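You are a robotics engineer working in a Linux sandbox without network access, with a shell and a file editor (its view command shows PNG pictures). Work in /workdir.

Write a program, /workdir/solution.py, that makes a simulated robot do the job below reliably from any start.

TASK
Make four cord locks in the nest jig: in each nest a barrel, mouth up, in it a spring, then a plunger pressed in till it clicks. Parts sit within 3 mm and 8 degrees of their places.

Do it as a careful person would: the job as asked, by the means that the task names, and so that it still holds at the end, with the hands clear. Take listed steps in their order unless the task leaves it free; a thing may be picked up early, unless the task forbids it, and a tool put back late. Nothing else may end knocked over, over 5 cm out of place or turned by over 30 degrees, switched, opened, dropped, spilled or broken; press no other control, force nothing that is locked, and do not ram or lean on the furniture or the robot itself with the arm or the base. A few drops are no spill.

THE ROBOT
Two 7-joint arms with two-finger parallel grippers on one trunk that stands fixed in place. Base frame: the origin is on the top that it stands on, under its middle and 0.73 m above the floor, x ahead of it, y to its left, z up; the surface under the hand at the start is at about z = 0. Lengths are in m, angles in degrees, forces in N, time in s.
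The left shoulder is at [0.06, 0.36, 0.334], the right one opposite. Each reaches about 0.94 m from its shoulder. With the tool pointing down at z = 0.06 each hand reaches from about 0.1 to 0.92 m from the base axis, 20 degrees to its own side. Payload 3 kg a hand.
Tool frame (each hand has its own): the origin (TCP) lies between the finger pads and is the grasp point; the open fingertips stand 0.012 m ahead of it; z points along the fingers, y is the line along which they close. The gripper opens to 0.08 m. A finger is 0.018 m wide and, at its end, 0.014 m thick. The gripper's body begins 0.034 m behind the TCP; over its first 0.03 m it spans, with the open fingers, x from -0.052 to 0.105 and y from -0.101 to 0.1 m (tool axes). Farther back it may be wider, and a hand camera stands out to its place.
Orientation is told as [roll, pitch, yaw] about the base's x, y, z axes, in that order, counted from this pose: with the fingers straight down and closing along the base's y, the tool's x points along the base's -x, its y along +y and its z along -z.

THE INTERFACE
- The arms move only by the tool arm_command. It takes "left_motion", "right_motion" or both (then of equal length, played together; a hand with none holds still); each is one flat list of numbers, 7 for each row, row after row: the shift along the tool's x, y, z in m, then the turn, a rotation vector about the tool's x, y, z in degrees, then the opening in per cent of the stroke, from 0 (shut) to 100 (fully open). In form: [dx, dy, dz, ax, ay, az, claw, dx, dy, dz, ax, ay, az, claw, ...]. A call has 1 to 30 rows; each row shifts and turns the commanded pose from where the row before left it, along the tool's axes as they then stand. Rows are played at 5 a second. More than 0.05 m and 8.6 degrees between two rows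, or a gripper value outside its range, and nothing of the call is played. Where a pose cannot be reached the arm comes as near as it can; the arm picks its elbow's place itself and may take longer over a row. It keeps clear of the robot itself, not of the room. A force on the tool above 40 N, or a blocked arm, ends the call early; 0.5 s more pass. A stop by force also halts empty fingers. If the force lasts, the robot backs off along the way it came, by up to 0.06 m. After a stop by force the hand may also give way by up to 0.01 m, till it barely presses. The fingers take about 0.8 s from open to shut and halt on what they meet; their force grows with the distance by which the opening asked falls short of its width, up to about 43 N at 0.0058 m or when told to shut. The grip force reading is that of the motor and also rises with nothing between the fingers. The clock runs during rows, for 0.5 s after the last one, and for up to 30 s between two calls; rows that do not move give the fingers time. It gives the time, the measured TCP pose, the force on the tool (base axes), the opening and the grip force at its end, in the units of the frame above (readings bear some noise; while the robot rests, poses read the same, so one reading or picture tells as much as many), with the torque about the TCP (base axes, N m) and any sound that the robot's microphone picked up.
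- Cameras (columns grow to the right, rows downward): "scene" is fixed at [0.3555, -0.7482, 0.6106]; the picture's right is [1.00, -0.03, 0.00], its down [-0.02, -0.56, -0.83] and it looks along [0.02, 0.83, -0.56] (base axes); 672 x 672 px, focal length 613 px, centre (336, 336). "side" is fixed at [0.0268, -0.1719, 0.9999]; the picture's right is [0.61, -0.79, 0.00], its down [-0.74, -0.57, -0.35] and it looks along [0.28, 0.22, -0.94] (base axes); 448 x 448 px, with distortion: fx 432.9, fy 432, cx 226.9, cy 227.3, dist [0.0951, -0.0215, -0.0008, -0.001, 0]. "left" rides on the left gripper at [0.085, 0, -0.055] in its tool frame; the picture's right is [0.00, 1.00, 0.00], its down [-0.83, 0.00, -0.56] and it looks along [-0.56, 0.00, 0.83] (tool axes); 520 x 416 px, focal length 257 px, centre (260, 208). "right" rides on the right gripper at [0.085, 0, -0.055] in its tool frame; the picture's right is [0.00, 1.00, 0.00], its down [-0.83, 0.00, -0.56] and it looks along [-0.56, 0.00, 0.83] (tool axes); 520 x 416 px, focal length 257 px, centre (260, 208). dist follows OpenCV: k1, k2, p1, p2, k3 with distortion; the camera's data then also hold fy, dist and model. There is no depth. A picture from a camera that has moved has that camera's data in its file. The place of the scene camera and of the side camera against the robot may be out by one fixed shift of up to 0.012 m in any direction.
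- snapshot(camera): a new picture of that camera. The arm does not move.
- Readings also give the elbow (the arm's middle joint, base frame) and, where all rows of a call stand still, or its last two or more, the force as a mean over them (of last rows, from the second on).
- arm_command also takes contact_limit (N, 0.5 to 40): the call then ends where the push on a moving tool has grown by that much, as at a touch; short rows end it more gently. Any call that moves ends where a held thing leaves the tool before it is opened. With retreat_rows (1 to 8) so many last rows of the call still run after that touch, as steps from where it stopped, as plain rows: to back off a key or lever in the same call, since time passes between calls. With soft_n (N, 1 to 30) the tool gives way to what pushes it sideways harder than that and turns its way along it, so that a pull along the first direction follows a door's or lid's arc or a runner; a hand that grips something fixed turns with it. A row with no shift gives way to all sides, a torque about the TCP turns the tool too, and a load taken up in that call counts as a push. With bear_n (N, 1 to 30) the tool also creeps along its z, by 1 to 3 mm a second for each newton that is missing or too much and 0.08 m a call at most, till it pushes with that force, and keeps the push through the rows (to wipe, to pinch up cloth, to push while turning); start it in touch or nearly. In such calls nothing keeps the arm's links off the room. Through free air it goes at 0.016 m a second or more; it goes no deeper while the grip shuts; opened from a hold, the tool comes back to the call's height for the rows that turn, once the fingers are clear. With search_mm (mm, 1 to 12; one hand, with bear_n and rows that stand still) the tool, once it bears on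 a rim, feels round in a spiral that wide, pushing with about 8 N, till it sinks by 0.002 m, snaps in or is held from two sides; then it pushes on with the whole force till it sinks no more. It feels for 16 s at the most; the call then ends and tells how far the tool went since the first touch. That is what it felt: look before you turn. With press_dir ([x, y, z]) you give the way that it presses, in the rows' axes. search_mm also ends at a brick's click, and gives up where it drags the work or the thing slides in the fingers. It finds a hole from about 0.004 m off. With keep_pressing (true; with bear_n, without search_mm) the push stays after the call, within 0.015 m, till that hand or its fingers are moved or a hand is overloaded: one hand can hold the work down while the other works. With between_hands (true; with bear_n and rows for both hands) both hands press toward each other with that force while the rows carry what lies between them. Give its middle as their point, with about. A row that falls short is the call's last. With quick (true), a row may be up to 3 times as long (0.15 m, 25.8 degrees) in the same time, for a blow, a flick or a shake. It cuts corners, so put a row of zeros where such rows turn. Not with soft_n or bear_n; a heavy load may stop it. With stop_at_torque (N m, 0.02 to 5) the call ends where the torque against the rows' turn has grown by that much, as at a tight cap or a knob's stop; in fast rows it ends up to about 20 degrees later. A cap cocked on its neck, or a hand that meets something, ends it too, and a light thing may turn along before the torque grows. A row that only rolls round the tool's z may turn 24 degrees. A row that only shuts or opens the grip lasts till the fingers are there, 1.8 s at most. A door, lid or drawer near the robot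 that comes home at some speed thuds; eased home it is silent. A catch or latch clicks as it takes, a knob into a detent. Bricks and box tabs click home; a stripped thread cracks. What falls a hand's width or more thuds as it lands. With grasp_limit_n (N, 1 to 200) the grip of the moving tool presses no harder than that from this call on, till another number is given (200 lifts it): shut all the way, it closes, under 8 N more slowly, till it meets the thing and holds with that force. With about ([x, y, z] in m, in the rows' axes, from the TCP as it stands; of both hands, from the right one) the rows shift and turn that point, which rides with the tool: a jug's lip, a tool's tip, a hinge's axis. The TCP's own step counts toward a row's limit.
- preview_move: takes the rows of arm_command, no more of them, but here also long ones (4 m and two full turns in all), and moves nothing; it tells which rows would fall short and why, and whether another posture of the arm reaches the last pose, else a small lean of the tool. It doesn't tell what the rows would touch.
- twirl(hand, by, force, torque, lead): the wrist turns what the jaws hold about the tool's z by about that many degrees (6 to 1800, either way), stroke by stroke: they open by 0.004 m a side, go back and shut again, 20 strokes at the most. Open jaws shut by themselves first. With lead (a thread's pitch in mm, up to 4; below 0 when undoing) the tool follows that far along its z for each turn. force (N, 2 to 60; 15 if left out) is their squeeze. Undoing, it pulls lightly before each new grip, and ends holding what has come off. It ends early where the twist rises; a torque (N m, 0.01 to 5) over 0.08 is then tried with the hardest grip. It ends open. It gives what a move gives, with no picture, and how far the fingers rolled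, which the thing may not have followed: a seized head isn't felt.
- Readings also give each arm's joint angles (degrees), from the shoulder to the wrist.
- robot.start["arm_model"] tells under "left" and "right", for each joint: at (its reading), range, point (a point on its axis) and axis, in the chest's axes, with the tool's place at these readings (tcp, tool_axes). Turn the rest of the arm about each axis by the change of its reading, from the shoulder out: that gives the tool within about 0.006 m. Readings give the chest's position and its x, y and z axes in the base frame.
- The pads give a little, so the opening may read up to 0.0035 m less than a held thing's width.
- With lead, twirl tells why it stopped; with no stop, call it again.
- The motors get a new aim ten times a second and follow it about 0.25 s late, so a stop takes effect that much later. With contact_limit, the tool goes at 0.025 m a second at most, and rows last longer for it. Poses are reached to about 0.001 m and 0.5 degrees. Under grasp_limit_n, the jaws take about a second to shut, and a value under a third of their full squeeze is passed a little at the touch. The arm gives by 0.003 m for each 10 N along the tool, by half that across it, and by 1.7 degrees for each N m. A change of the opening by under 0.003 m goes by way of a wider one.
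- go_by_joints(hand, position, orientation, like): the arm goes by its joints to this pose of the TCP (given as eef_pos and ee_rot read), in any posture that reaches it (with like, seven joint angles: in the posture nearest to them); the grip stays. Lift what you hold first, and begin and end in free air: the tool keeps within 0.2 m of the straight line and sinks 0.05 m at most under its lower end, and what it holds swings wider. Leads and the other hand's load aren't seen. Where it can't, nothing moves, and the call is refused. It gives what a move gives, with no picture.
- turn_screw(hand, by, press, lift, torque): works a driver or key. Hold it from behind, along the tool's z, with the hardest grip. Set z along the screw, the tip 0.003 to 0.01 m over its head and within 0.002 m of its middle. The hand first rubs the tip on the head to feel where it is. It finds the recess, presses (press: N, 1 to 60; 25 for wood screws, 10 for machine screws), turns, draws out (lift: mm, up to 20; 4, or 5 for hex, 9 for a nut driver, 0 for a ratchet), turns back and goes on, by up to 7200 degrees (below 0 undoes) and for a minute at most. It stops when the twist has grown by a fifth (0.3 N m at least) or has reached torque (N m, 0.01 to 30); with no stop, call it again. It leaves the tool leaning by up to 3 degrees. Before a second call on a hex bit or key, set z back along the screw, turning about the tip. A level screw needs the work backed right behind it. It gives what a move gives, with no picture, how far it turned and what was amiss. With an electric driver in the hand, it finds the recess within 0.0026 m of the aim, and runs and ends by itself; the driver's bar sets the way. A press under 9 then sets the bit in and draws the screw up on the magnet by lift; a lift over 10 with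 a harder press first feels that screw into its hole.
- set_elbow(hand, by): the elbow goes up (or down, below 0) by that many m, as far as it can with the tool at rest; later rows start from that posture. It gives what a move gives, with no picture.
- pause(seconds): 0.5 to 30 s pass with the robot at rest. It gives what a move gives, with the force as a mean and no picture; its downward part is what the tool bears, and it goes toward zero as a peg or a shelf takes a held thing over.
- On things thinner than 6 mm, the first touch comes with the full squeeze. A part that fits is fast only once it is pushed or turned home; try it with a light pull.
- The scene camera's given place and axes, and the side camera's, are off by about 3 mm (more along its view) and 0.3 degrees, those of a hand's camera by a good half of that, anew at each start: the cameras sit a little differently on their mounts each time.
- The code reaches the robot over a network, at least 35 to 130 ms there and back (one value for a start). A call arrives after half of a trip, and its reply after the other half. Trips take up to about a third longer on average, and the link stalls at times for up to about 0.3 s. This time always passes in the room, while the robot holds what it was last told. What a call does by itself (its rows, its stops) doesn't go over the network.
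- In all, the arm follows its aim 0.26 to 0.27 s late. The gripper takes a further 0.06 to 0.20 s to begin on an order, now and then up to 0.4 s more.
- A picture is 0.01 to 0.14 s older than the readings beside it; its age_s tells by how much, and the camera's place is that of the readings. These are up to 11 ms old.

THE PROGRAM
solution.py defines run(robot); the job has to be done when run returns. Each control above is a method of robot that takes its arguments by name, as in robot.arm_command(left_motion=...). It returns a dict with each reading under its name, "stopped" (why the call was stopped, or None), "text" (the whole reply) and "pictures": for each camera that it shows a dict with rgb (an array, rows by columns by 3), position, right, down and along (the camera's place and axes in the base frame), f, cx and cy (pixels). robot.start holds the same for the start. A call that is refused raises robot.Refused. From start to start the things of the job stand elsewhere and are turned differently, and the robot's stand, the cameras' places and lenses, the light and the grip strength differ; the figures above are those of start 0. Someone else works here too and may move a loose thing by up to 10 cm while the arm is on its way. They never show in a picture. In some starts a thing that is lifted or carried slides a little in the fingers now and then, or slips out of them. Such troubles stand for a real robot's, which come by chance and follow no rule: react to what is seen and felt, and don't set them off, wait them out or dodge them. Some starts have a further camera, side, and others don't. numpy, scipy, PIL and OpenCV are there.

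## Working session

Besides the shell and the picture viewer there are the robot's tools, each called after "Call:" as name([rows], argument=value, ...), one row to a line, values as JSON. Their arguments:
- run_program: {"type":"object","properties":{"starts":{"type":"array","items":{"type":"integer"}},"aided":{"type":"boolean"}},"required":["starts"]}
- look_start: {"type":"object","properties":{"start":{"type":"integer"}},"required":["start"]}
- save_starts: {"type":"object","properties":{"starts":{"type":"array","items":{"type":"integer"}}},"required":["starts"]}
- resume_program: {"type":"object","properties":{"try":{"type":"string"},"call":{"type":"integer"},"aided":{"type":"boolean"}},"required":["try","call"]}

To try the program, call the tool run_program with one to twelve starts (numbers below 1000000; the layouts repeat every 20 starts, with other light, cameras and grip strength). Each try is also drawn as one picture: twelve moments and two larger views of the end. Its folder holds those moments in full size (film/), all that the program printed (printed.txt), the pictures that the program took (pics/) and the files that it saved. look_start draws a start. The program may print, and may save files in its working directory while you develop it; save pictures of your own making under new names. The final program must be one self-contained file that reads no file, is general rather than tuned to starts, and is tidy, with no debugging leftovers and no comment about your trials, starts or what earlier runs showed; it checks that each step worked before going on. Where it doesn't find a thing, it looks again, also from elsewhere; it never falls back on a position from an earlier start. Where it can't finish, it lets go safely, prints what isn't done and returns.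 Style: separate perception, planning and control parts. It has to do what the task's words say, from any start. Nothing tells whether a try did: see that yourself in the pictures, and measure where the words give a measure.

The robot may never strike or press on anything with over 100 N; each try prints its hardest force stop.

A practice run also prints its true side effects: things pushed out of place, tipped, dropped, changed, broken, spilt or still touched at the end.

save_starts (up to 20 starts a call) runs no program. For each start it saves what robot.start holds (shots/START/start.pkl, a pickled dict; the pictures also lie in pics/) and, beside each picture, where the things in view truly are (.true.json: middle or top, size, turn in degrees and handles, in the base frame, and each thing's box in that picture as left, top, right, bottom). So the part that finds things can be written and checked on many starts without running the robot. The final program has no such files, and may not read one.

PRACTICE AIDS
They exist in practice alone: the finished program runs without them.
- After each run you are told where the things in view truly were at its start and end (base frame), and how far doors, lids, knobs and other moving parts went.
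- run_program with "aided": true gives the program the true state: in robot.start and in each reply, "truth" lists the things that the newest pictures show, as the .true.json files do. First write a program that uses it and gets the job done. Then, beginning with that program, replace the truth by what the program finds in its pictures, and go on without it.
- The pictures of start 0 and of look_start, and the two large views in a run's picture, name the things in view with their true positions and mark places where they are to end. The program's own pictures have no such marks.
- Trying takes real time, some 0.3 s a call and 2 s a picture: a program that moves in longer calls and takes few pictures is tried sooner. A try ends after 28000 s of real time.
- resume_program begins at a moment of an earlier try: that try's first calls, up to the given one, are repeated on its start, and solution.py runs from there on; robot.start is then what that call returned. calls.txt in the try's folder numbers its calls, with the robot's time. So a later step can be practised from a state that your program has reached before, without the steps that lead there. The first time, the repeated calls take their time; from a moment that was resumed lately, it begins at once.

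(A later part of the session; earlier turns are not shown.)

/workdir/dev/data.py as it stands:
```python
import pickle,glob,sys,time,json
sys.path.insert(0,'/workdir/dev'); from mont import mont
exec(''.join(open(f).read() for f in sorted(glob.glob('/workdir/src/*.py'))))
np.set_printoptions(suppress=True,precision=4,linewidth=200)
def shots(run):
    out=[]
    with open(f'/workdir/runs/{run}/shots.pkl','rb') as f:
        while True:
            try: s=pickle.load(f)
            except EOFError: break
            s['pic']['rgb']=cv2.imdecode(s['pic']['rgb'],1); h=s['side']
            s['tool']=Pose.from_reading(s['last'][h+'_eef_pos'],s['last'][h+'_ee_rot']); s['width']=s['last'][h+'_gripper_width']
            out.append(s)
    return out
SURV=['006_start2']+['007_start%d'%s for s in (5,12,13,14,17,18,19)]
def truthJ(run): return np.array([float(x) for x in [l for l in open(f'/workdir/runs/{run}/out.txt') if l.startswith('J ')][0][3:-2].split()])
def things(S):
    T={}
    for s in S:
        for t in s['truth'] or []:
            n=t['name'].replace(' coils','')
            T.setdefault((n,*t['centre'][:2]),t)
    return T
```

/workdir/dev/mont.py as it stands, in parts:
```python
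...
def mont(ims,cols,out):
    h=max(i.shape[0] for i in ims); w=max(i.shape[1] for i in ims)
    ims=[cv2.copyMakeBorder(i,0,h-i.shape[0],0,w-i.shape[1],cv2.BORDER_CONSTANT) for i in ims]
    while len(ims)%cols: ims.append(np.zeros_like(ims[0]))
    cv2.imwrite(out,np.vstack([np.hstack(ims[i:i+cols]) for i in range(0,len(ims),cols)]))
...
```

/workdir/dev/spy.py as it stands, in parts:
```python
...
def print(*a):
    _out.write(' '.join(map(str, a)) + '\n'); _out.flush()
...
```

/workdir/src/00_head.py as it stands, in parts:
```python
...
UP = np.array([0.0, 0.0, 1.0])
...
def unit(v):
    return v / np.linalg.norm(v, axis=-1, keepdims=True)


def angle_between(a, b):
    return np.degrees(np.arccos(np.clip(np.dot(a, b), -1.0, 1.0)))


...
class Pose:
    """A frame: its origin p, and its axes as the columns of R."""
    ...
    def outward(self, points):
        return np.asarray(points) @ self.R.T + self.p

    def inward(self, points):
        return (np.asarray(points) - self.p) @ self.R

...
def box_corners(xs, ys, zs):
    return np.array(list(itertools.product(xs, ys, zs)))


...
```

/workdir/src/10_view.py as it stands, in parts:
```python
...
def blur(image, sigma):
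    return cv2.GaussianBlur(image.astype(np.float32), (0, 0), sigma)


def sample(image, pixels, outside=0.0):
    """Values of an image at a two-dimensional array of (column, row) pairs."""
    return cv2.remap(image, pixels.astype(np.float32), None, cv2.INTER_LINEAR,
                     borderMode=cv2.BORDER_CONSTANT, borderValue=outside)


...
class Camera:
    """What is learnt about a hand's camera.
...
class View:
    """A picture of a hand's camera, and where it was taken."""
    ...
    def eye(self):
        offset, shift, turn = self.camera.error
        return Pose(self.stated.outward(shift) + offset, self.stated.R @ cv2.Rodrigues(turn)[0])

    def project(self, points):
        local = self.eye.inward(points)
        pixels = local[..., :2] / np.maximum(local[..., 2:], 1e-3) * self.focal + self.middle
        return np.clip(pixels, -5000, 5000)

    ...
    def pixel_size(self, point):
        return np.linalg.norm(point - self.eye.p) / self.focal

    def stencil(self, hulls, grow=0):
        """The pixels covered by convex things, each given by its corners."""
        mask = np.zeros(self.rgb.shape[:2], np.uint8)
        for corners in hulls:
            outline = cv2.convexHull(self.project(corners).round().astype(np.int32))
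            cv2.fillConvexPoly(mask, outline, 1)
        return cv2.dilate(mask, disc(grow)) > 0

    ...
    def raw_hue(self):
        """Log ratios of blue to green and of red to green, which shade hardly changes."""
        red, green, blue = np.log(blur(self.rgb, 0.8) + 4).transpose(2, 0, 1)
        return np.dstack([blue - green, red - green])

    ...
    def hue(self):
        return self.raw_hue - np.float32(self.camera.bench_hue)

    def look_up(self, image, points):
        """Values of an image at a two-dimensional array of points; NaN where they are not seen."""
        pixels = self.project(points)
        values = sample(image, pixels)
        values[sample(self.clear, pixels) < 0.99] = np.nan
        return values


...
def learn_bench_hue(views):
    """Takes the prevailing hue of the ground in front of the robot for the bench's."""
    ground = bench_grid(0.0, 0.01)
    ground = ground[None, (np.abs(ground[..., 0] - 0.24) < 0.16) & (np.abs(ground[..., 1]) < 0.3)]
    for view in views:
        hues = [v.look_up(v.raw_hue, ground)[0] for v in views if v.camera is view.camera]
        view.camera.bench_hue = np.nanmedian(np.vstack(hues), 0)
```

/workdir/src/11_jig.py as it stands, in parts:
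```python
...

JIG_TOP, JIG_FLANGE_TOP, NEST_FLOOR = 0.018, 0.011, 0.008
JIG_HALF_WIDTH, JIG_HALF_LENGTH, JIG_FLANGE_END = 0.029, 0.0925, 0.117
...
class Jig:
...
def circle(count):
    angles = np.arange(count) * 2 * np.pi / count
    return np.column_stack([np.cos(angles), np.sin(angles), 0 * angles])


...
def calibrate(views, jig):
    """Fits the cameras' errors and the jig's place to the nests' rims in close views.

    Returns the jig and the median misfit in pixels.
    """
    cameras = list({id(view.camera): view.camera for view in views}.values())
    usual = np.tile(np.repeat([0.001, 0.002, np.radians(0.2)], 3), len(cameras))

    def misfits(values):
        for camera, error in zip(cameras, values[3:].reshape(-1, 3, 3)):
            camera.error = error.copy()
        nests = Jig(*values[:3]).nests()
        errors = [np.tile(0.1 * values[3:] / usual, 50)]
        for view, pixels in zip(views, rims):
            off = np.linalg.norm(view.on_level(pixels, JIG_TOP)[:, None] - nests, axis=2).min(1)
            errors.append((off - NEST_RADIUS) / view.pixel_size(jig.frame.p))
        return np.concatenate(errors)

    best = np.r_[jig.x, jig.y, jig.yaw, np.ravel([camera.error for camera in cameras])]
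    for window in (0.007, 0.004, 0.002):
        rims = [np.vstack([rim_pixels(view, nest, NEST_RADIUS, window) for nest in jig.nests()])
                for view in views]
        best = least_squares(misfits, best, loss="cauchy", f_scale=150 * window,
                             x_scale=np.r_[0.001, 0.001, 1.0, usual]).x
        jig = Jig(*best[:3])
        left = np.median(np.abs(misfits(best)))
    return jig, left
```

```bash
cd /workdir && sed -i 's/0.018, 0.011, 0.008/0.017, 0.011, 0.008/; s/usual = np.tile(np.repeat(\[0.001, 0.002, np.radians(0.2)\], 3), len(cameras))/usual = np.tile(np.repeat([0.001, 0.0002, 0.002, np.radians(0.2)], [2, 1, 3, 3]), len(cameras))/' src/11_jig.py && cat >> dev/data.py <<'EOF'
def survey(run):
    S=shots(run); cams={h:Camera() for h in ('left','right')}
    V=[View(s['pic'],cams[s['side']],s['tool'],s['width']) for s in S]
    sv=V[2:8]+V[17:23]; learn_bench_hue(sv)
    J=truthJ(run); jig,m=calibrate([V[o+i] for i in (1,2,3,6) for o in (8,23)],Jig(J[0],J[1],0))
    V=[View(s['pic'],cams[s['side']],s['tool'],s['width']) for s in S]
    return S,V,jig
def crop(im,v,c,half=0.025,size=150):
    p=v.project(np.array(c,float)); k=2*half/size/(v.eye.inward(c)[2]/v.focal)
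    M=np.float32([[k,0,p[0]-k*size/2],[0,k,p[1]-k*size/2]])
    return cv2.warpAffine(im,M,(size,size),flags=cv2.INTER_CUBIC|cv2.WARP_INVERSE_MAP)
def gam(rgb,g=.6): return (255*(rgb[...,::-1]/255.)**g).astype(np.uint8)
def heat(a,lo,hi): return cv2.cvtColor(np.clip((np.nan_to_num(a)-lo)/(hi-lo)*255,0,255).astype(np.uint8),cv2.COLOR_GRAY2BGR)
EOF
cat > dev/t7.py <<'EOF'
from data import *
ims=[]
for run in SURV:
    S,V,jig=survey(run); T=things(S)
    for kind in ('barrel','big plunger','short steel'):
        c=[]
        for k,t in T.items():
            if kind in k[0] and 'tray' not in k[0]:
                for v in V:
                    p=np.array(t['centre']); 
                    if np.isfinite(v.look_up(v.grey,(p+.015*circle(8))[None])).all(): c.append((v.pixel_size(p),len(c),v,p))
        c.sort()
        _,_,v,p=c[0]; ims.append(gam(crop(v.rgb,v,p+[0,0,.003*('steel' in kind)],.022,250)))
mont(ims,6,'v/a.png')
EOF
python3 dev/t7.py
```

```text
(no output)
```

View /workdir/v/a.png

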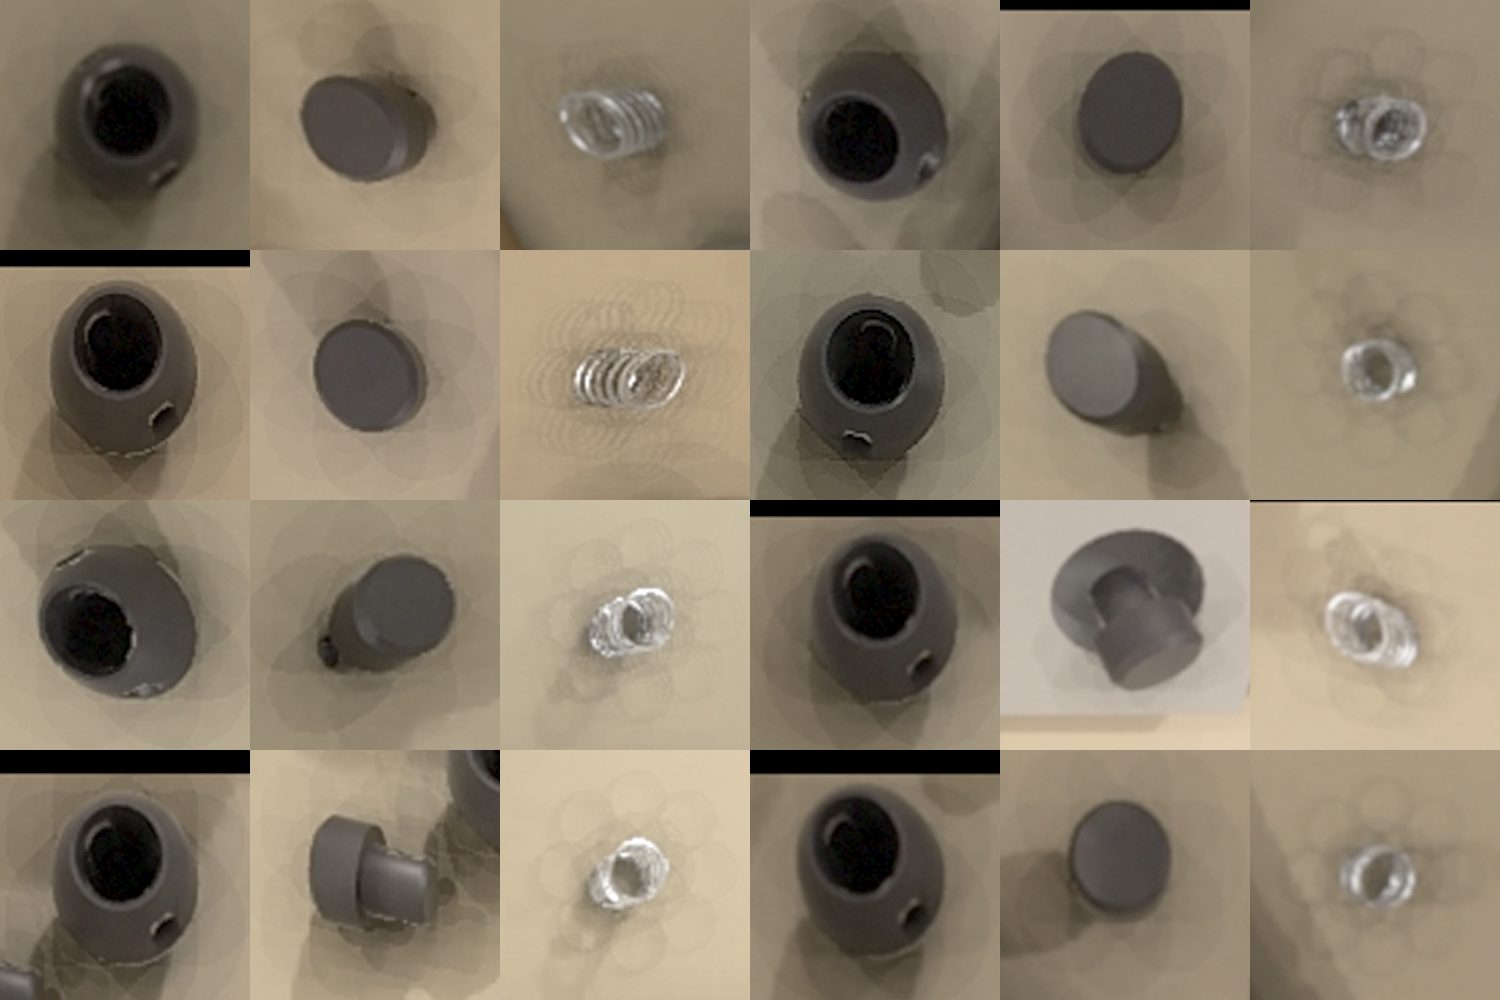

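```bash
cd /workdir && cat > dev/t8.py <<'EOF'
from data import *
def ev(v):
    px=(v.eye.p[2]-0.015)/v.focal
    hb=np.clip(v.hue[...,0],0,.2)
    L=np.log(blur(v.rgb[...,0],.6)+4)-2*hb
    k=int(.046/px)|1
    bg=cv2.morphologyEx(cv2.medianBlur(L,5),cv2.MORPH_CLOSE,np.ones((k,k),np.uint8))
    d=bg-L
    B=np.log(blur(v.rgb[...,2],.6)+4); k=int(.024/px)|1
    def th(a): return a-cv2.morphologyEx(cv2.medianBlur(a,5),cv2.MORPH_OPEN,np.ones((k,k),np.uint8))
    return d,th(np.ascontiguousarray(v.hue[...,0]-0.5*v.hue[...,1])),th(B)
ims=[]
for run in SURV:
    S,V,jig=survey(run); T=things(S)
    for kind in ('barrel','big plunger','short steel'):
        c=[]
        for k,t in T.items():
            if kind in k[0] and 'tray' not in k[0]:
                for v in V:
                    p=np.array(t['centre']); 
                    if np.isfinite(v.look_up(v.grey,(p+.015*circle(8))[None])).all(): c.append((v.pixel_size(p),len(c),v,p))
        c.sort()
        for j in (0,len(c)//2,-5):
            _,_,v,p=c[j]; d,h,b=ev(v)
            if 'steel' in kind: ims+=[heat(crop(h,v,p,.022,125),0,.3),heat(crop(b,v,p,.022,125),0,.6)]
            else: ims.append(cv2.applyColorMap(heat(crop(d,v,p,.022,125),0,2.5),cv2.COLORMAP_JET))
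ims.append(cv2.applyColorMap(heat(np.tile(np.floor(np.arange(125)/125*10)*.25,(125,1)),0,2.5),cv2.COLORMAP_JET))
mont(ims,12,'v/a.png')
EOF
python3 dev/t8.py
```

```text
(no output)
```

View /workdir/v/a.png

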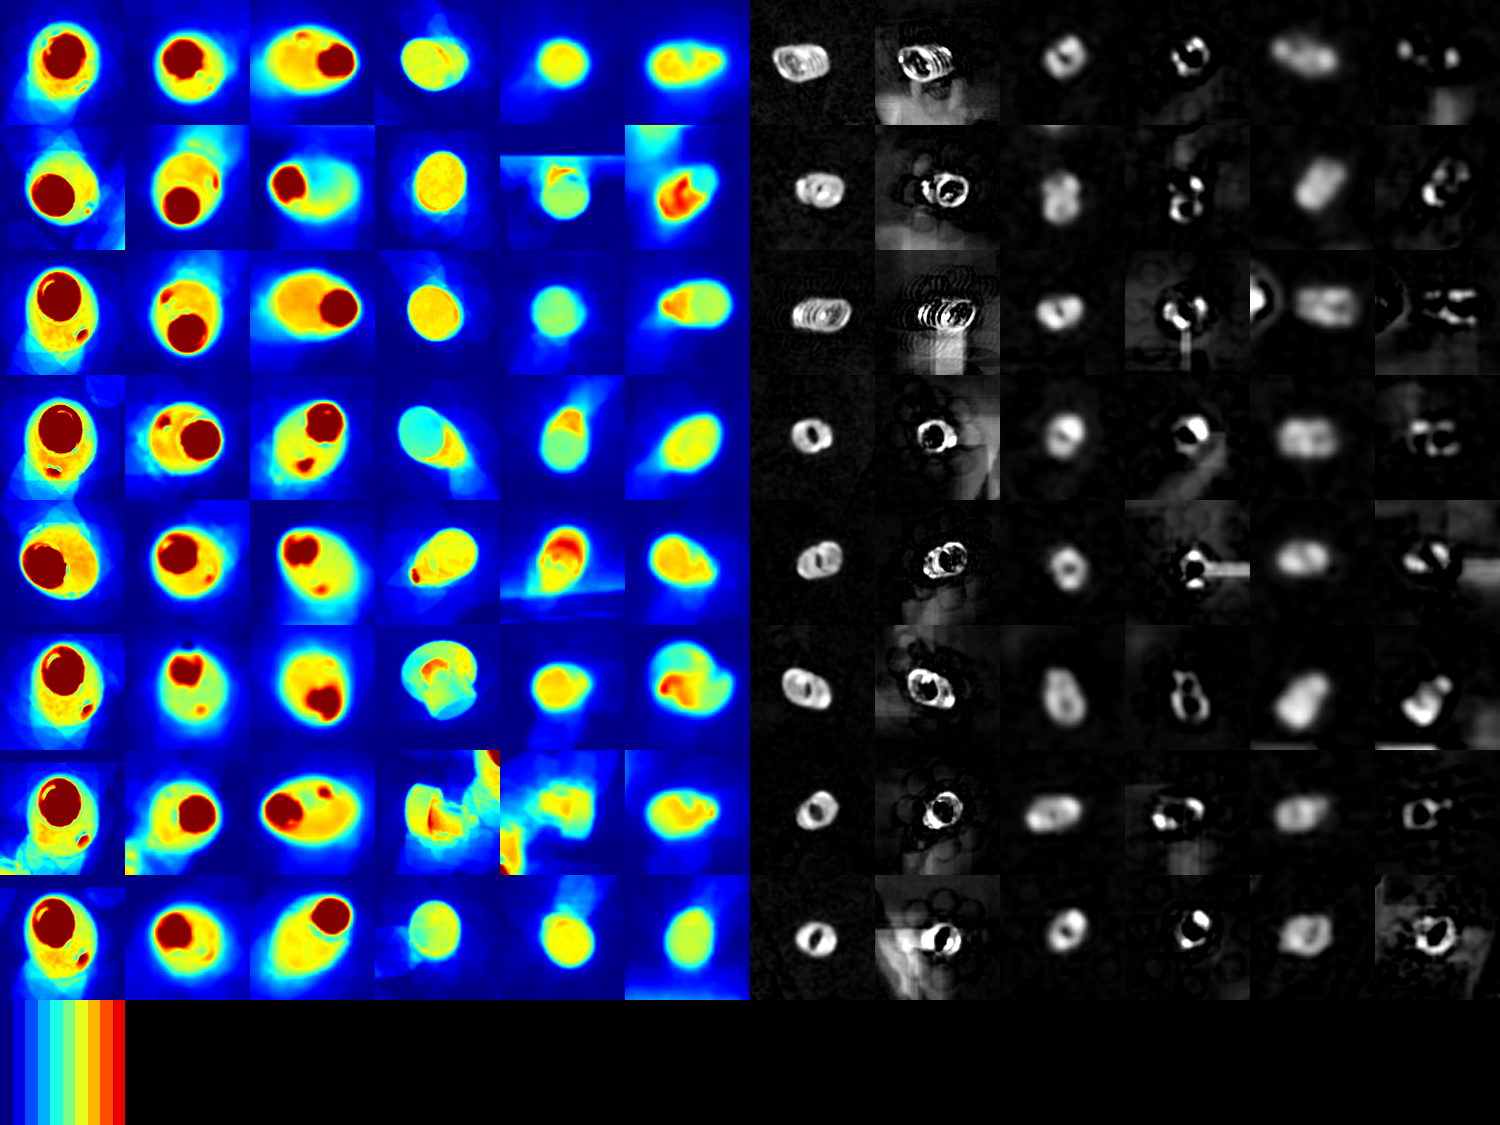

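```bash
cd /workdir && python3 - <<'EOF'
p='src/10_view.py'; s=open(p).read()
s=s.replace('''    def look_up(self, image, points):''','''    def hollows(self, image, width):
        """How far an image lies below its surroundings, in spots narrower than width on the bench."""
        size = int(width * self.focal / (self.stated.p[2] - 0.015)) | 1
        filled = cv2.morphologyEx(cv2.medianBlur(image, 5), cv2.MORPH_CLOSE, np.ones((size, size)))
        return filled - image

    @cached_property
    def tone(self):
        """Log brightness, lowered where the colour is neutral: black plastic has a sheen."""
        return np.log(blur(self.rgb[..., 0], 0.6) + 4) - 2 * np.clip(self.hue[..., 0], 0, 0.2)

    @cached_property
    def darkness(self):
        return self.hollows(self.tone, 0.046)

    @cached_property
    def plastic(self):
        """Evidence of black plastic, from -1 to 1."""
        return np.clip((self.darkness - 0.8) / 0.35, -1, 1)

    @cached_property
    def bore(self):
        """Evidence of a barrel's bore, from -1 to 1."""
        return np.clip((self.darkness - 1.9) / 0.5, -1, 1)

    @cached_property
    def wire(self):
        """Evidence of bright steel wire, from -1 to 1."""
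        cold = self.hollows(0.5 * self.raw_hue[..., 1] - self.raw_hue[..., 0], 0.02)
        dim = self.hollows(np.log(blur(self.rgb[..., 2], 1.0) + 4), 0.03)
        return np.clip(np.minimum((cold - 0.085) / 0.06, (0.5 - dim) / 0.15), -1, 1)

    @cached_property
    def outflow(self):
        """Summed over a region, this tells how much of its outline lies on dark-to-light edges."""
        down, right = np.gradient(blur(self.tone, 0.5))
        steepness = np.hypot(down, right) + 0.15
        return np.gradient(down / steepness, axis=0) + np.gradient(right / steepness, axis=1)

    def look_up(self, image, points):''')
open(p,'w').write(s)
EOF
cat > src/12_parts.py <<'EOF'


# ---- The parts ------------------------------------------------------------------------

@dataclass(frozen=True)
class Shape:
    """A solid of revolution made of convex pieces, each a list of (radius, height) circles."""
    name: str
    pieces: tuple

    @cached_property
    def height(self):
        return max(height for piece in self.pieces for _, height in piece)

    @cached_property
    def radius(self):
        return max(radius for piece in self.pieces for radius, _ in piece)

    @cached_property
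    def hulls(self):
        return [np.vstack([radius * circle(20) + (height - self.height / 2) * UP
                           for radius, height in piece]) for piece in self.pieces]


BARREL = Shape("barrel", (((0.008, 0), (0.0115, 0.0035), (0.0127, 0.007), (0.0127, 0.0125),
                           (0.0113, 0.017), (0.0082, 0.023)),))
SPRING = Shape("spring", (((0.005, 0), (0.005, 0.014)),))
PLUNGER = Shape("plunger", (((0.006, 0), (0.006, 0.011)),
                            ((0.009, 0.011), (0.009, 0.018), (0.008, 0.019))))
THUMB_NUT = Shape("thumb nut", (((0.015, 0), (0.015, 0.015)),))
BORE_RADIUS = 0.007


@dataclass(frozen=True, eq=False)
class Part:
    """A part's place. Its axis points from foot to head; score and quality rate the match."""
    shape: Shape
    centre: np.ndarray
    axis: np.ndarray
    score: float = 0.0
    quality: float = 0.0

    @cached_property
    def frame(self):
        side = unit(np.cross(self.axis, UP if abs(self.axis[2]) < 0.9 else [1.0, 0, 0]))
        return Pose(self.centre, np.column_stack([side, np.cross(self.axis, side), self.axis]))

    @cached_property
    def hulls(self):
        return [self.frame.outward(hull) for hull in self.shape.hulls]

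    @property
    def tilt(self):
        return angle_between(self.axis, UP)

    @property
    def bottom(self):
        return np.vstack(self.hulls)[:, 2].min()

    def at(self, height):
        """The point of the axis at a height above the part's foot."""
        return self.centre + (height - self.shape.height / 2) * self.axis


def direction(tilt, heading):
    tilt, heading = np.radians([tilt, heading])
    return np.array([np.sin(tilt) * np.cos(heading), np.sin(tilt) * np.sin(heading), np.cos(tilt)])


RESTING_AXES = [UP, -UP] + [direction(90, heading) for heading in range(0, 360, 45)]
SLANTED_AXES = [direction(tilt, heading) for tilt in (30, 60, 135) for heading in range(20, 360, 45)]


class Patch:
    """The evidence in one view round one spot, against which outlines are matched."""

    def __init__(self, view, spot, ignore):
        self.view = view
        self.pixel = view.eye.inward(spot)[2] / view.focal
        half = int(0.042 / self.pixel)
        self.corner = view.project(spot).round() - half
        steps = np.arange(2 * half + 1)
        self.pixels = np.dstack(np.meshgrid(steps, steps)) + self.corner
        self.usable = sample(view.clear * ~view.stencil(ignore, grow=2), self.pixels)

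    def cut(self, image):
        return sample(image, self.pixels) * self.usable

    @cached_property
    def edges(self):
        return self.cut(self.view.outflow) * np.float32(0.004 / self.pixel)

    @cached_property
    def plastic(self):
        return self.cut(self.view.plastic) + self.edges

    @cached_property
    def bore(self):
        return 0.5 * (self.cut(self.view.bore) + self.edges)

    @cached_property
    def wire(self):
        return self.cut(self.view.wire)

    def template(self, hulls, centre):
        """The share of each pixel that the hulls cover, with the centre's picture in the middle."""
        fine, middle = 4, self.view.project(centre)
        outlines = [self.view.project(hull) - middle for hull in hulls]
        half = int(np.abs(np.vstack(outlines)).max()) + 2
        canvas = np.zeros(((2 * half + 1) * fine,) * 2, np.uint8)
        for outline in outlines:
            corners = np.round(((outline + half + 0.5) * fine - 0.5) * 16).astype(np.int32)
            cv2.fillConvexPoly(canvas, cv2.convexHull(corners), 255, shift=4)
        return np.float32(cv2.resize(canvas, (2 * half + 1,) * 2, interpolation=cv2.INTER_AREA)) / 255

    def scores(self, part):
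        """The evidence (m2) that a part covers, for each pixel as its centre; and its seen area."""
        def covered(evidence, template):
            return cv2.filter2D(evidence, -1, template, borderType=cv2.BORDER_CONSTANT)

        outline = self.template(part.hulls, part.centre)
        scores = covered(self.wire if part.shape is SPRING else self.plastic, outline)
        mouth = part.at(part.shape.height)
        if part.shape is BARREL and (self.view.eye.p - mouth) @ part.axis > 0:
            rim = BORE_RADIUS * circle(20) @ part.frame.R.T + mouth
            scores += covered(self.bore, self.template([rim], part.centre))
        middle = self.view.project(part.centre) - self.corner
        seen = (cv2.getRectSubPix(self.usable, outline.shape, middle.tolist()) * outline).sum()
        return scores * self.pixel ** 2, seen * self.pixel ** 2


class Matcher:
    """Fits parts to what several views show round one spot."""
    LATTICE = box_corners(*[np.linspace(-1, 1, 7)] * 3)

    def __init__(self, views, spot, others=()):
        ignore = [hull for other in others for hull in other.hulls]
        self.patches = [Patch(view, spot, ignore) for view in views]
        self.weights = np.array([1 / patch.pixel for patch in self.patches])
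        self.weights /= self.weights.sum()

    def place(self, part, reach):
        """Shifts a part, by up to reach, to where it matches best."""
        maps, areas = zip(*(patch.scores(part) for patch in self.patches))
        centre = part.centre
        for zoom in (1, 4, 16):
            trials = centre + self.LATTICE * reach / zoom
            scores = self.weights @ [
                cv2.remap(scores, np.float32(patch.view.project(trials[None]) - patch.corner), None,
                          cv2.INTER_LANCZOS4)[0] for patch, scores in zip(self.patches, maps)]
            centre = trials[scores.argmax()]
        area = max(self.weights @ areas, part.shape.radius ** 2)
        return Part(part.shape, centre, part.axis, scores.max(), scores.max() / area)

    def best(self, shape, centre, axes, reach):
        return max((self.place(Part(shape, centre, axis), reach) for axis in axes),
                   key=lambda part: part.score)

    def refine(self, part):
        """Turns and shifts a part to the nearest best match."""
        part = self.place(part, 0.002)
        for step in np.radians([16, 10, 6, 3]):
            axes = unit(part.axis + step * circle(5) @ part.frame.R.T)
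            part = max(part, self.best(part.shape, part.centre, axes, 0.002), key=lambda p: p.score)
        return part


def share_seen(view, spot, radius=0.012):
    return sample(view.clear, view.project(spot + radius * circle(8))[None]).mean()


def views_of(spot, views, most=4):
    """The nearest views that show a spot."""
    showing = [view for view in views if share_seen(view, spot) > 0.7]
    return sorted(showing, key=lambda view: view.pixel_size(spot))[:most]
EOF
cat >> dev/data.py <<'EOF'
def true_parts(T):
    out=[]
    for t in T:
        n=t['name']; c=np.array(t['centre'],float)
        if 'ball barrel' in n: out.append((BARREL,c,t))
        elif 'big plunger' in n: out.append((PLUNGER,c,t))
        elif n=='short steel spring': out.append((SPRING,c+[0,0,.0036],t))
        elif n=='short steel spring coils': out.append((SPRING,c-[0,0,.0035],t))
        elif 'black thumb nut' in n: out.append((THUMB_NUT,c,t))
    res=[]
    for o in out:
        if not any(o[0] is r[0] and np.linalg.norm(o[1]-r[1])<.009 for r in res): res.append(o)
    return res
EOF
cat > dev/t9.py <<'EOF'
from data import *
for run in SURV:
    S,V,jig=survey(run); P=true_parts(things(S).values()); J=truthJ(run); off=np.array([jig.x-J[0],jig.y-J[1],0])
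    print(run)
    for sh,c,t in sorted(P,key=lambda p:p[0].name):
        vs=views_of(c,V[2:]); t0=time.time(); M=Matcher(vs,c)
        u=M.place(Part(sh,c,UP),.006); d=M.place(Part(sh,c,-UP),.006); l=M.best(sh,c,RESTING_AXES[2:],.006); b=M.refine(M.best(sh,c,RESTING_AXES+SLANTED_AXES,.006))
        o=[round(M.best(x,c,RESTING_AXES,.006).score/b.score,2) for x in (BARREL,PLUNGER,THUMB_NUT) if x is not sh and sh is not SPRING]
        print('  %-9s px%.2f'%(sh.name,M.patches[0].pixel*1e3),((u.centre-c-off)*1e3).round(1),'q%.2f'%b.quality,'up/down/lying %.2f %.2f %.2f'%(u.score/b.score,d.score/b.score,l.score/b.score),'tilt %.0f'%b.tilt,t.get('tilt',''),o,'%.1fs'%(time.time()-t0))
print(t)
EOF
python3 dev/t9.py
```

```text
006_start2
  barrel    px0.62 [-0.1  0.5 -0.3] q1.28 up/down/lying 1.00 0.84 0.84 tilt 0 0 [np.float64(0.62), np.float64(0.66)] 0.7s
  barrel    px0.65 [ 0.3  0.2 -1.3] q1.30 up/down/lying 0.97 0.89 0.89 tilt 9 0 [np.float64(0.62), np.float64(0.77)] 0.7s
  barrel    px0.50 [0.7 0.5 0.1] q1.49 up/down/lying 0.99 0.82 0.79 tilt 3 0 [np.float64(0.53), np.float64(0.61)] 0.9s
  barrel    px0.44 [ 0.1 -0.3 -1.1] q1.34 up/down/lying 0.99 0.80 0.79 tilt 0 0 [np.float64(0.62), np.float64(0.63)] 0.9s
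  plunger   px0.53 [ 0.2 -0.5 -1.9] q1.24 up/down/lying 0.93 0.91 0.77 tilt 10 0 [np.float64(0.22), np.float64(0.05)] 0.6s
  plunger   px1.58 [ 0.7  0.1 -2. ] q0.12 up/down/lying 0.05 0.36 0.72 tilt 133 0 [np.float64(-4.8), np.float64(-3.02)] 0.3s
  plunger   px0.71 [ 0.3 -0.3  0.8] q1.22 up/down/lying 0.99 0.92 0.83 tilt 7 0 [np.float64(0.48), np.float64(0.51)] 0.4s
  plunger   px1.19 [ 0.6 -0.5 -0.8] q1.08 up/down/lying 0.98 0.97 0.84 tilt 8 0 [np.float64(0.16), np.float64(0.1)] 0.3s
  spring    px1.20 [-0.7  0.1 -0.3] q0.81 up/down/lying 0.97 0.97 0.92 tilt 6 0 [] 0.2s
  spring    px0.56 [0.2 0.1 0.6] q0.82 up/down/lying 1.00 1.00 0.70 tilt 3 0 [] 0.4s
  spring    px0.37 [ 0.1 -1.3 -1.1] q0.61 up/down/lying 1.00 1.00 0.79 tilt 0 0 [] 0.6s
  spring    px0.60 [-1.1 -0.3  1.4] q0.72 up/down/lying 0.99 0.99 0.77 tilt 3 0 [] 0.4s
  thumb nut px1.47 [ 0.9 -1.  -0.6] q0.95 up/down/lying 0.97 0.97 0.89 tilt 136 0 [np.float64(0.9), np.float64(0.53)] 0.3s
  thumb nut px1.20 [ 1.1 -1.3 -1.3] q1.08 up/down/lying 0.97 0.97 0.91 tilt 40 0 [np.float64(0.86), np.float64(0.5)] 0.3s
007_start5
  barrel    px0.82 [ 0.8  0.  -0.4] q1.31 up/down/lying 1.00 0.84 0.81 tilt 3 0 [np.float64(0.65), np.float64(0.69)] 0.5s
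  barrel    px0.51 [ 0.3 -0.1 -1.1] q1.44 up/down/lying 0.97 0.83 0.82 tilt 6 0 [np.float64(0.56), np.float64(0.74)] 0.9s
  barrel    px1.44 [ 1.2 -0.2 -1.2] q1.28 up/down/lying 0.98 0.84 0.83 tilt 6 0 [np.float64(0.68), np.float64(0.71)] 0.4s
  barrel    px0.51 [-0.   0.1 -0.4] q1.37 up/down/lying 1.00 0.81 0.80 tilt 0 0 [np.float64(0.6), np.float64(0.59)] 0.8s
  plunger   px0.46 [-0.5  0.  -1. ] q1.30 up/down/lying 0.94 0.86 0.82 tilt 16 0 [np.float64(0.27), np.float64(0.24)] 0.6s
  plunger   px0.48 [-0.3 -0.2 -2.1] q1.18 up/down/lying 0.97 0.96 0.87 tilt 13 0 [np.float64(0.36), np.float64(0.37)] 0.7s
  plunger   px0.55 [-1.  -0.4 -0.9] q1.25 up/down/lying 0.81 0.75 0.82 tilt 124 0 [np.float64(0.67), np.float64(0.4)] 0.6s
  plunger   px0.50 [ 2.  -1.  -7.4] q1.33 up/down/lying 0.95 1.00 0.86 tilt 177 180 [np.float64(0.51), np.float64(0.5)] 0.6s
  spring    px0.54 [0.2 0.6 0.1] q0.78 up/down/lying 0.99 0.99 0.66 tilt 4 0 [] 0.4s
  spring    px0.52 [-0.2 -0.6  0.6] q0.59 up/down/lying 0.99 0.99 0.53 tilt 3 0 [] 0.4s
  spring    px0.56 [-0.5  0.4  0.7] q0.84 up/down/lying 1.00 1.00 0.82 tilt 0  [] 0.4s
  spring    px1.19 [-0.3  1.3  3.2] q0.78 up/down/lying 0.95 0.95 0.91 tilt 9 0 [] 0.2s
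  thumb nut px1.45 [ 0.5 -0.5 -0.9] q0.90 up/down/lying 0.96 0.96 0.90 tilt 136 0 [np.float64(0.9), np.float64(0.54)] 0.3s
  thumb nut px1.18 [ 1.1 -0.5 -1.4] q1.07 up/down/lying 0.97 0.97 0.91 tilt 40 0 [np.float64(0.87), np.float64(0.5)] 0.3s
007_start12
  barrel    px0.47 [0.4 0.1 1.4] q1.44 up/down/lying 0.99 0.82 0.81 tilt 6 0 [np.float64(0.56), np.float64(0.7)] 1.0s
  barrel    px0.76 [ 0.1 -0.7 -0.3] q1.33 up/down/lying 0.99 0.87 0.85 tilt 6 0 [np.float64(0.61), np.float64(0.77)] 0.6s
  barrel    px0.46 [-0.5 -0.2 -0.6] q1.35 up/down/lying 0.99 0.81 0.80 tilt 0 0 [np.float64(0.6), np.float64(0.59)] 0.9s
  barrel    px1.43 [-1.  -0.8 -0.1] q1.31 up/down/lying 0.99 0.85 0.82 tilt 4 0 [np.float64(0.64), np.float64(0.68)] 0.4s
  plunger   px0.52 [ 0.3 -0.4 -1.5] q1.29 up/down/lying 0.95 0.85 0.82 tilt 8 0 [np.float64(0.41), np.float64(0.23)] 0.7s
  plunger   px0.50 [-0.9  0.3 -0.3] q1.27 up/down/lying 0.96 0.96 0.78 tilt 9 0 [np.float64(0.21), np.float64(0.2)] 0.6s
  plunger   px1.18 [ 0.1 -0.9 -0.4] q1.18 up/down/lying 0.97 0.92 0.93 tilt 12 0 [np.float64(0.38), np.float64(0.45)] 0.3s
  plunger   px1.08 [-0.7  0.6 -1.7] q1.07 up/down/lying 0.98 0.93 0.90 tilt 3 0 [np.float64(0.22), np.float64(0.17)] 0.3s
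  spring    px0.45 [-0.1  0.2  0.9] q0.48 up/down/lying 0.99 0.99 0.67 tilt 3 0 [] 0.4s
  spring    px0.51 [-0.5  0.3  0.4] q0.71 up/down/lying 1.00 1.00 0.65 tilt 0 0 [] 0.4s
  spring    px0.62 [0.  0.4 0.6] q0.83 up/down/lying 1.00 1.00 0.76 tilt 6  [] 0.4s
  spring    px1.20 [-0.1 -0.1  1.6] q0.83 up/down/lying 1.00 1.00 0.88 tilt 3  [] 0.2s
  thumb nut px1.47 [ 0.  -0.7 -1.4] q1.00 up/down/lying 0.94 0.94 0.86 tilt 140 0 [np.float64(0.88), np.float64(0.51)] 0.3s
  thumb nut px1.19 [ 0.6 -0.8 -0.1] q1.07 up/down/lying 0.97 0.97 0.91 tilt 32 0 [np.float64(0.86), np.float64(0.49)] 0.3s
007_start13
  barrel    px1.16 [-0.7  0.3 -2.1] q1.40 up/down/lying 0.99 0.84 0.82 tilt 3 0 [np.float64(0.61), np.float64(0.68)] 0.4s
  barrel    px0.48 [-0.3  0.8 -2.6] q1.30 up/down/lying 0.99 0.89 0.87 tilt 4 0 [np.float64(0.64), np.float64(0.86)] 0.9s
  barrel    px1.16 [-0.4 -0.3 -1.4] q1.30 up/down/lying 0.98 0.87 0.86 tilt 7 0 [np.float64(0.65), np.float64(0.76)] 0.4s
  barrel    px0.48 [-0.  -0.2 -0.4] q1.51 up/down/lying 1.00 0.82 0.80 tilt 4 0 [np.float64(0.55), np.float64(0.67)] 0.9s
  plunger   px1.46 [ 1.2 -0.1 -0.4] q0.85 up/down/lying 1.01 1.02 0.87 tilt 171 0 [np.float64(0.04), np.float64(0.01)] 0.3s
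  plunger   px0.53 [ 1.1 -0.8 -0.6] q0.96 up/down/lying 0.96 0.77 0.80 tilt 16 0 [np.float64(0.22), np.float64(0.06)] 0.6s
  plunger   px1.19 [ 0.5 -0.8  0.3] q1.09 up/down/lying 1.00 0.98 0.91 tilt 0 0 [np.float64(0.49), np.float64(0.61)] 0.3s
  plunger   px0.62 [-0.  -0.6 -0.6] q1.24 up/down/lying 0.98 0.85 0.81 tilt 7 0 [np.float64(0.33), np.float64(0.14)] 0.5s
  spring    px1.19 [-0.2 -0.1  0.4] q0.80 up/down/lying 0.99 0.99 0.88 tilt 4 0 [] 0.2s
  spring    px0.64 [-0.4  0.3  0.5] q0.74 up/down/lying 1.00 1.00 0.85 tilt 3 0 [] 0.4s
  spring    px1.19 [0.7 0.3 1. ] q0.88 up/down/lying 1.00 1.00 0.87 tilt 4 0 [] 0.2s
  spring    px0.53 [-0.2  0.4  0.7] q0.65 up/down/lying 0.99 0.99 0.58 tilt 3  [] 0.4s
  thumb nut px1.46 [ 1.3 -0.5 -0.1] q0.95 up/down/lying 0.96 0.96 0.89 tilt 142 0 [np.float64(0.93), np.float64(0.54)] 0.3s
  thumb nut px1.19 [ 1.3 -1.2 -1.3] q1.04 up/down/lying 0.96 0.96 0.92 tilt 31 0 [np.float64(0.89), np.float64(0.51)] 0.3s
007_start14
  barrel    px0.62 [ 0.4 -0.2 -0.6] q1.35 up/down/lying 0.99 0.83 0.83 tilt 4 0 [np.float64(0.59), np.float64(0.62)] 0.8s
  barrel    px0.85 [ 0.6 -0.3 -0.9] q1.35 up/down/lying 0.99 0.85 0.84 tilt 6 0 [np.float64(0.6), np.float64(0.77)] 0.5s
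  barrel    px0.33 [ 0.4  0.1 -2.6] q1.36 up/down/lying 0.97 0.75 0.75 tilt 4 0 [np.float64(0.58), np.float64(0.65)] 1.3s
  barrel    px0.50 [ 0.5  0.1 -0.5] q1.46 up/down/lying 1.00 0.81 0.77 tilt 0 0 [np.float64(0.57), np.float64(0.63)] 0.9s
  plunger   px1.18 [ 0.6  0.1 -0.1] q1.10 up/down/lying 0.97 0.94 0.82 tilt 9 0 [np.float64(0.19), np.float64(-0.04)] 0.3s
  plunger   px0.63 [-0.7 -0.1 -0.6] q1.15 up/down/lying 0.97 0.79 0.84 tilt 10 0 [np.float64(0.28), np.float64(0.17)] 0.5s
  plunger   px0.73 [ 0.5  0.7 -0.8] q0.97 up/down/lying 0.98 0.88 0.88 tilt 7 0 [np.float64(0.27), np.float64(0.22)] 0.3s
  plunger   px1.10 [ 1.9 -2.4 -7.1] q1.32 up/down/lying 0.94 0.95 0.97 tilt 68 180 [np.float64(0.56), np.float64(0.52)] 0.3s
  spring    px0.89 [-1.   0.6 -0.6] q0.58 up/down/lying 0.98 0.98 0.89 tilt 6 0 [] 0.2s
  spring    px0.52 [-0.6  0.2  0. ] q0.61 up/down/lying 1.00 1.00 0.52 tilt 3 0 [] 0.4s
  spring    px0.57 [-0.1  0.3  0.4] q0.61 up/down/lying 0.97 0.97 0.68 tilt 8 0 [] 0.4s
  spring    px1.19 [-0.7  0.8  0.3] q0.80 up/down/lying 0.97 0.97 0.86 tilt 9  [] 0.2s
  thumb nut px1.45 [-0.2 -0.3  0.6] q0.92 up/down/lying 0.93 0.93 0.97 tilt 22 0 [np.float64(0.95), np.float64(0.55)] 0.3s
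007_start17
  barrel    px1.17 [ 0.5  0.  -0.6] q1.35 up/down/lying 0.99 0.85 0.82 tilt 4 0 [np.float64(0.65), np.float64(0.71)] 0.4s
  barrel    px1.16 [-0.2  0.5 -0.8] q1.14 up/down/lying 0.99 0.87 0.86 tilt 4 0 [np.float64(0.72), np.float64(0.67)] 0.4s
  barrel    px0.51 [ 0.4  0.3 -0.3] q1.13 up/down/lying 0.98 0.93 0.91 tilt 9 0 [np.float64(0.73), np.float64(0.83)] 0.7s
  barrel    px0.47 [-0.8  0.  -2.1] q1.39 up/down/lying 0.97 0.82 0.82 tilt 6 0 [np.float64(0.6), np.float64(0.71)] 0.9s
  plunger   px0.33 [-0.2  0.1 -1.2] q1.04 up/down/lying 0.96 0.83 0.87 tilt 9 0 [np.float64(0.44), np.float64(0.53)] 0.8s
  plunger   px1.44 [-0.2 -0.4  0.6] q1.03 up/down/lying 0.99 0.94 0.91 tilt 7 0 [np.float64(0.25), np.float64(0.28)] 0.3s
  plunger   px0.45 [-2.7  1.9 -7.4] q1.19 up/down/lying 0.91 0.86 0.96 tilt 79 30 [np.float64(1.4), np.float64(1.07)] 0.7s
  plunger   px1.44 [ 0.5 -0.2 -1.7] q0.87 up/down/lying 1.00 1.01 0.86 tilt 168 0 [np.float64(0.01), np.float64(0.0)] 0.3s
  spring    px1.19 [-0.7 -1.  -0.8] q0.82 up/down/lying 1.00 1.00 0.83 tilt 3 0 [] 0.2s
  spring    px1.46 [-0.3  0.1  0. ] q0.81 up/down/lying 0.99 0.99 0.86 tilt 24 0 [] 0.2s
  spring    px0.59 [-0.2 -1.1 -0.6] q0.73 up/down/lying 1.00 1.00 0.94 tilt 6 0 [] 0.4s
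  spring    px0.47 [ 0.3 -0.4  0.9] q0.77 up/down/lying 1.00 1.00 0.77 tilt 3 0 [] 0.4s
  thumb nut px1.25 [-0.6 -0.5 -2.1] q0.81 up/down/lying 0.82 0.82 0.97 tilt 83 0 [np.float64(0.99), np.float64(0.66)] 0.2s
007_start18
  barrel    px0.53 [ 0.3  0.5 -1.2] q1.27 up/down/lying 0.99 0.87 0.86 tilt 6 0 [np.float64(0.61), np.float64(0.72)] 0.8s
  barrel    px1.17 [-0.1 -0.3 -1.4] q1.17 up/down/lying 0.97 0.84 0.83 tilt 6 0 [np.float64(0.7), np.float64(0.63)] 0.4s
  barrel    px0.49 [ 0.2  0.2 -1.5] q1.47 up/down/lying 1.00 0.82 0.80 tilt 0 0 [np.float64(0.57), np.float64(0.68)] 0.8s
  barrel    px0.48 [ 0.4 -0.4 -1.4] q1.41 up/down/lying 0.97 0.82 0.82 tilt 8 0 [np.float64(0.59), np.float64(0.78)] 0.9s
  plunger   px0.50 [ 2.2 -0.7 -1.9] q1.12 up/down/lying 0.87 0.82 0.94 tilt 51 90 [np.float64(0.79), np.float64(0.88)] 0.6s
  plunger   px0.63 [ 0.  -0.3 -1.1] q1.15 up/down/lying 0.98 0.79 0.89 tilt 0 0 [np.float64(0.33), np.float64(0.26)] 0.5s
  plunger   px0.52 [ 0.5 -0.5 -1.6] q1.31 up/down/lying 0.95 0.95 0.76 tilt 9 0 [np.float64(0.24), np.float64(0.12)] 0.5s
  plunger   px1.18 [ 0.9 -0.2 -1. ] q1.17 up/down/lying 0.94 0.93 0.82 tilt 13 0 [np.float64(0.19), np.float64(0.04)] 0.2s
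  spring    px0.52 [-0.5 -0.3  1. ] q0.53 up/down/lying 0.99 0.99 0.35 tilt 0 0 [] 0.4s
  spring    px1.19 [-0.2 -1.3 -0.3] q0.75 up/down/lying 0.98 0.98 0.85 tilt 8 0 [] 0.2s
  spring    px0.64 [-0.5 -0.7  0.1] q0.57 up/down/lying 1.00 1.00 0.92 tilt 6 0 [] 0.3s
  spring    px1.46 [-0.2 -1.   1.2] q0.69 up/down/lying 0.98 0.98 0.78 tilt 8 0 [] 0.2s
  thumb nut px1.46 [ 1.  -1.  -0.5] q0.94 up/down/lying 0.98 0.98 0.90 tilt 137 0 [np.float64(0.92), np.float64(0.53)] 0.3s
  thumb nut px1.19 [ 0.8 -1.  -0.7] q1.03 up/down/lying 0.96 0.96 0.94 tilt 40 0 [np.float64(0.88), np.float64(0.5)] 0.3s
007_start19
  barrel    px0.47 [-1.1 -0.8 -4.1] q1.45 up/down/lying 0.95 0.83 0.82 tilt 6 0 [np.float64(0.56), np.float64(0.7)] 0.9s
  barrel    px0.71 [ 0.4 -0.4 -1.5] q1.31 up/down/lying 0.99 0.85 0.85 tilt 4 0 [np.float64(0.61), np.float64(0.64)] 0.6s
  barrel    px0.52 [ 0.1 -0.  -0.6] q1.30 up/down/lying 0.99 0.87 0.87 tilt 8 0 [np.float64(0.59), np.float64(0.81)] 0.9s
  barrel    px0.70 [-0.4 -0.3 -0.9] q1.41 up/down/lying 0.97 0.85 0.86 tilt 6 0 [np.float64(0.57), np.float64(0.71)] 0.6s
  plunger   px0.35 [ 0.4 -1.2 -4.1] q1.28 up/down/lying 0.92 0.95 0.75 tilt 9 0 [np.float64(0.26), np.float64(0.24)] 0.8s
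  plunger   px0.62 [ 1.1 -0.5 -1.7] q1.27 up/down/lying 0.96 0.80 0.81 tilt 6 0 [np.float64(0.29), np.float64(0.09)] 0.5s
  plunger   px1.44 [-0.1 -0.5 -0.4] q1.14 up/down/lying 1.00 0.95 0.84 tilt 0 0 [np.float64(0.32), np.float64(0.42)] 0.3s
  plunger   px1.17 [ 0.1 -0.9 -1.7] q1.23 up/down/lying 0.96 0.90 0.90 tilt 15 0 [np.float64(0.33), np.float64(0.4)] 0.2s
  spring    px1.46 [ 0.6 -0.8  0.3] q0.47 up/down/lying 0.98 0.98 0.81 tilt 13  [] 0.2s
  spring    px0.64 [-0.1  1.1  0. ] q0.60 up/down/lying 0.99 0.99 0.85 tilt 7  [] 0.3s
  spring    px0.46 [ 0.8 -0.2  0.6] q0.76 up/down/lying 1.00 1.00 0.72 tilt 0 0 [] 0.4s
  spring    px0.52 [-0.3  0.2  0.5] q0.63 up/down/lying 0.99 0.99 0.75 tilt 3 0 [] 0.3s
  thumb nut px1.45 [ 0.3 -0.5 -1. ] q0.96 up/down/lying 0.96 0.96 0.86 tilt 140 0 [np.float64(0.89), np.float64(0.54)] 0.3s
  thumb nut px1.18 [ 0.6 -0.9 -0.6] q1.10 up/down/lying 0.97 0.97 0.89 tilt 28 0 [np.float64(0.83), np.float64(0.47)] 0.2s
{'name': 'black thumb nut', 'centre': [0.27, -0.34, 0.008], 'size': [0.03, 0.03, 0.015], 'yaw': 90.0, 'tilt': 0, 'foot_top_z': [0.0, 0.015]}
```

```bash
cd /workdir && cat >> dev/data.py <<'EOF'
def overlay(v,c,parts,half=.022,size=250,im=None,cols=((0,255,0),(0,0,255),(255,0,0),(0,255,255))):
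    p=v.project(np.array(c,float)); k=2*half/size/(v.eye.inward(c)[2]/v.focal)
    out=gam(crop(v.rgb,v,c,half,size)).copy() if im is None else im
    for j,part in enumerate(parts):
        for h in part.hulls:
            q=((v.project(h)-p)/k+size/2)*16
            cv2.polylines(out,[cv2.convexHull(q.round().astype(np.int32))],True,cols[j%len(cols)],1,cv2.LINE_AA,4)
    return out
EOF
cat > dev/t10.py <<'EOF'
from data import *
ims=[]
for run in ('007_start18','007_start17','007_start5'):
    S,V,jig=survey(run); P=true_parts(things(S).values()); J=truthJ(run); off=np.array([jig.x-J[0],jig.y-J[1],0])
    for sh,c,t in P:
        if sh is PLUNGER and t['tilt']>10:
            print(t); c=c+off
            vs=views_of(c,V[2:],12); M=Matcher(vs,c)
            b=M.best(sh,c,[direction(t['tilt'],h) for h in range(0,360,5)],.0005); print(b.centre-c,b.axis)
            for v in vs[::2]: ims.append(overlay(v,c,[b],.018))
            if run!='007_start5':
              for v in vs[::2]: ims.append(overlay(v,c,[],.018))
mont(ims,6,'v/a.png')
EOF
python3 dev/t10.py
```

```text
{'name': 'big plunger', 'centre': [0.223, -0.089, 0.009], 'size': [0.018, 0.018, 0.019], 'yaw': 167.0, 'tilt': 90, 'foot_top_z': [-0.002, 0.019]}
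[ 0.0007  0.0007 -0.0007] [-0.1736 -0.9848  0.    ]
{'name': 'big plunger', 'centre': [0.309, -0.031, 0.019], 'size': [0.018, 0.018, 0.019], 'yaw': -60.0, 'tilt': 30, 'foot_top_z': [0.005, 0.032]}
[ 0.0006 -0.0007 -0.0007] [-0.2113  0.4532  0.866 ]
{'name': 'big plunger', 'centre': [0.229, 0.103, 0.01], 'size': [0.018, 0.018, 0.019], 'yaw': 97.0, 'tilt': 180, 'foot_top_z': [0.0, 0.019]}
[ 0.0007 -0.0006 -0.0007] [ 0.  0. -1.]
```

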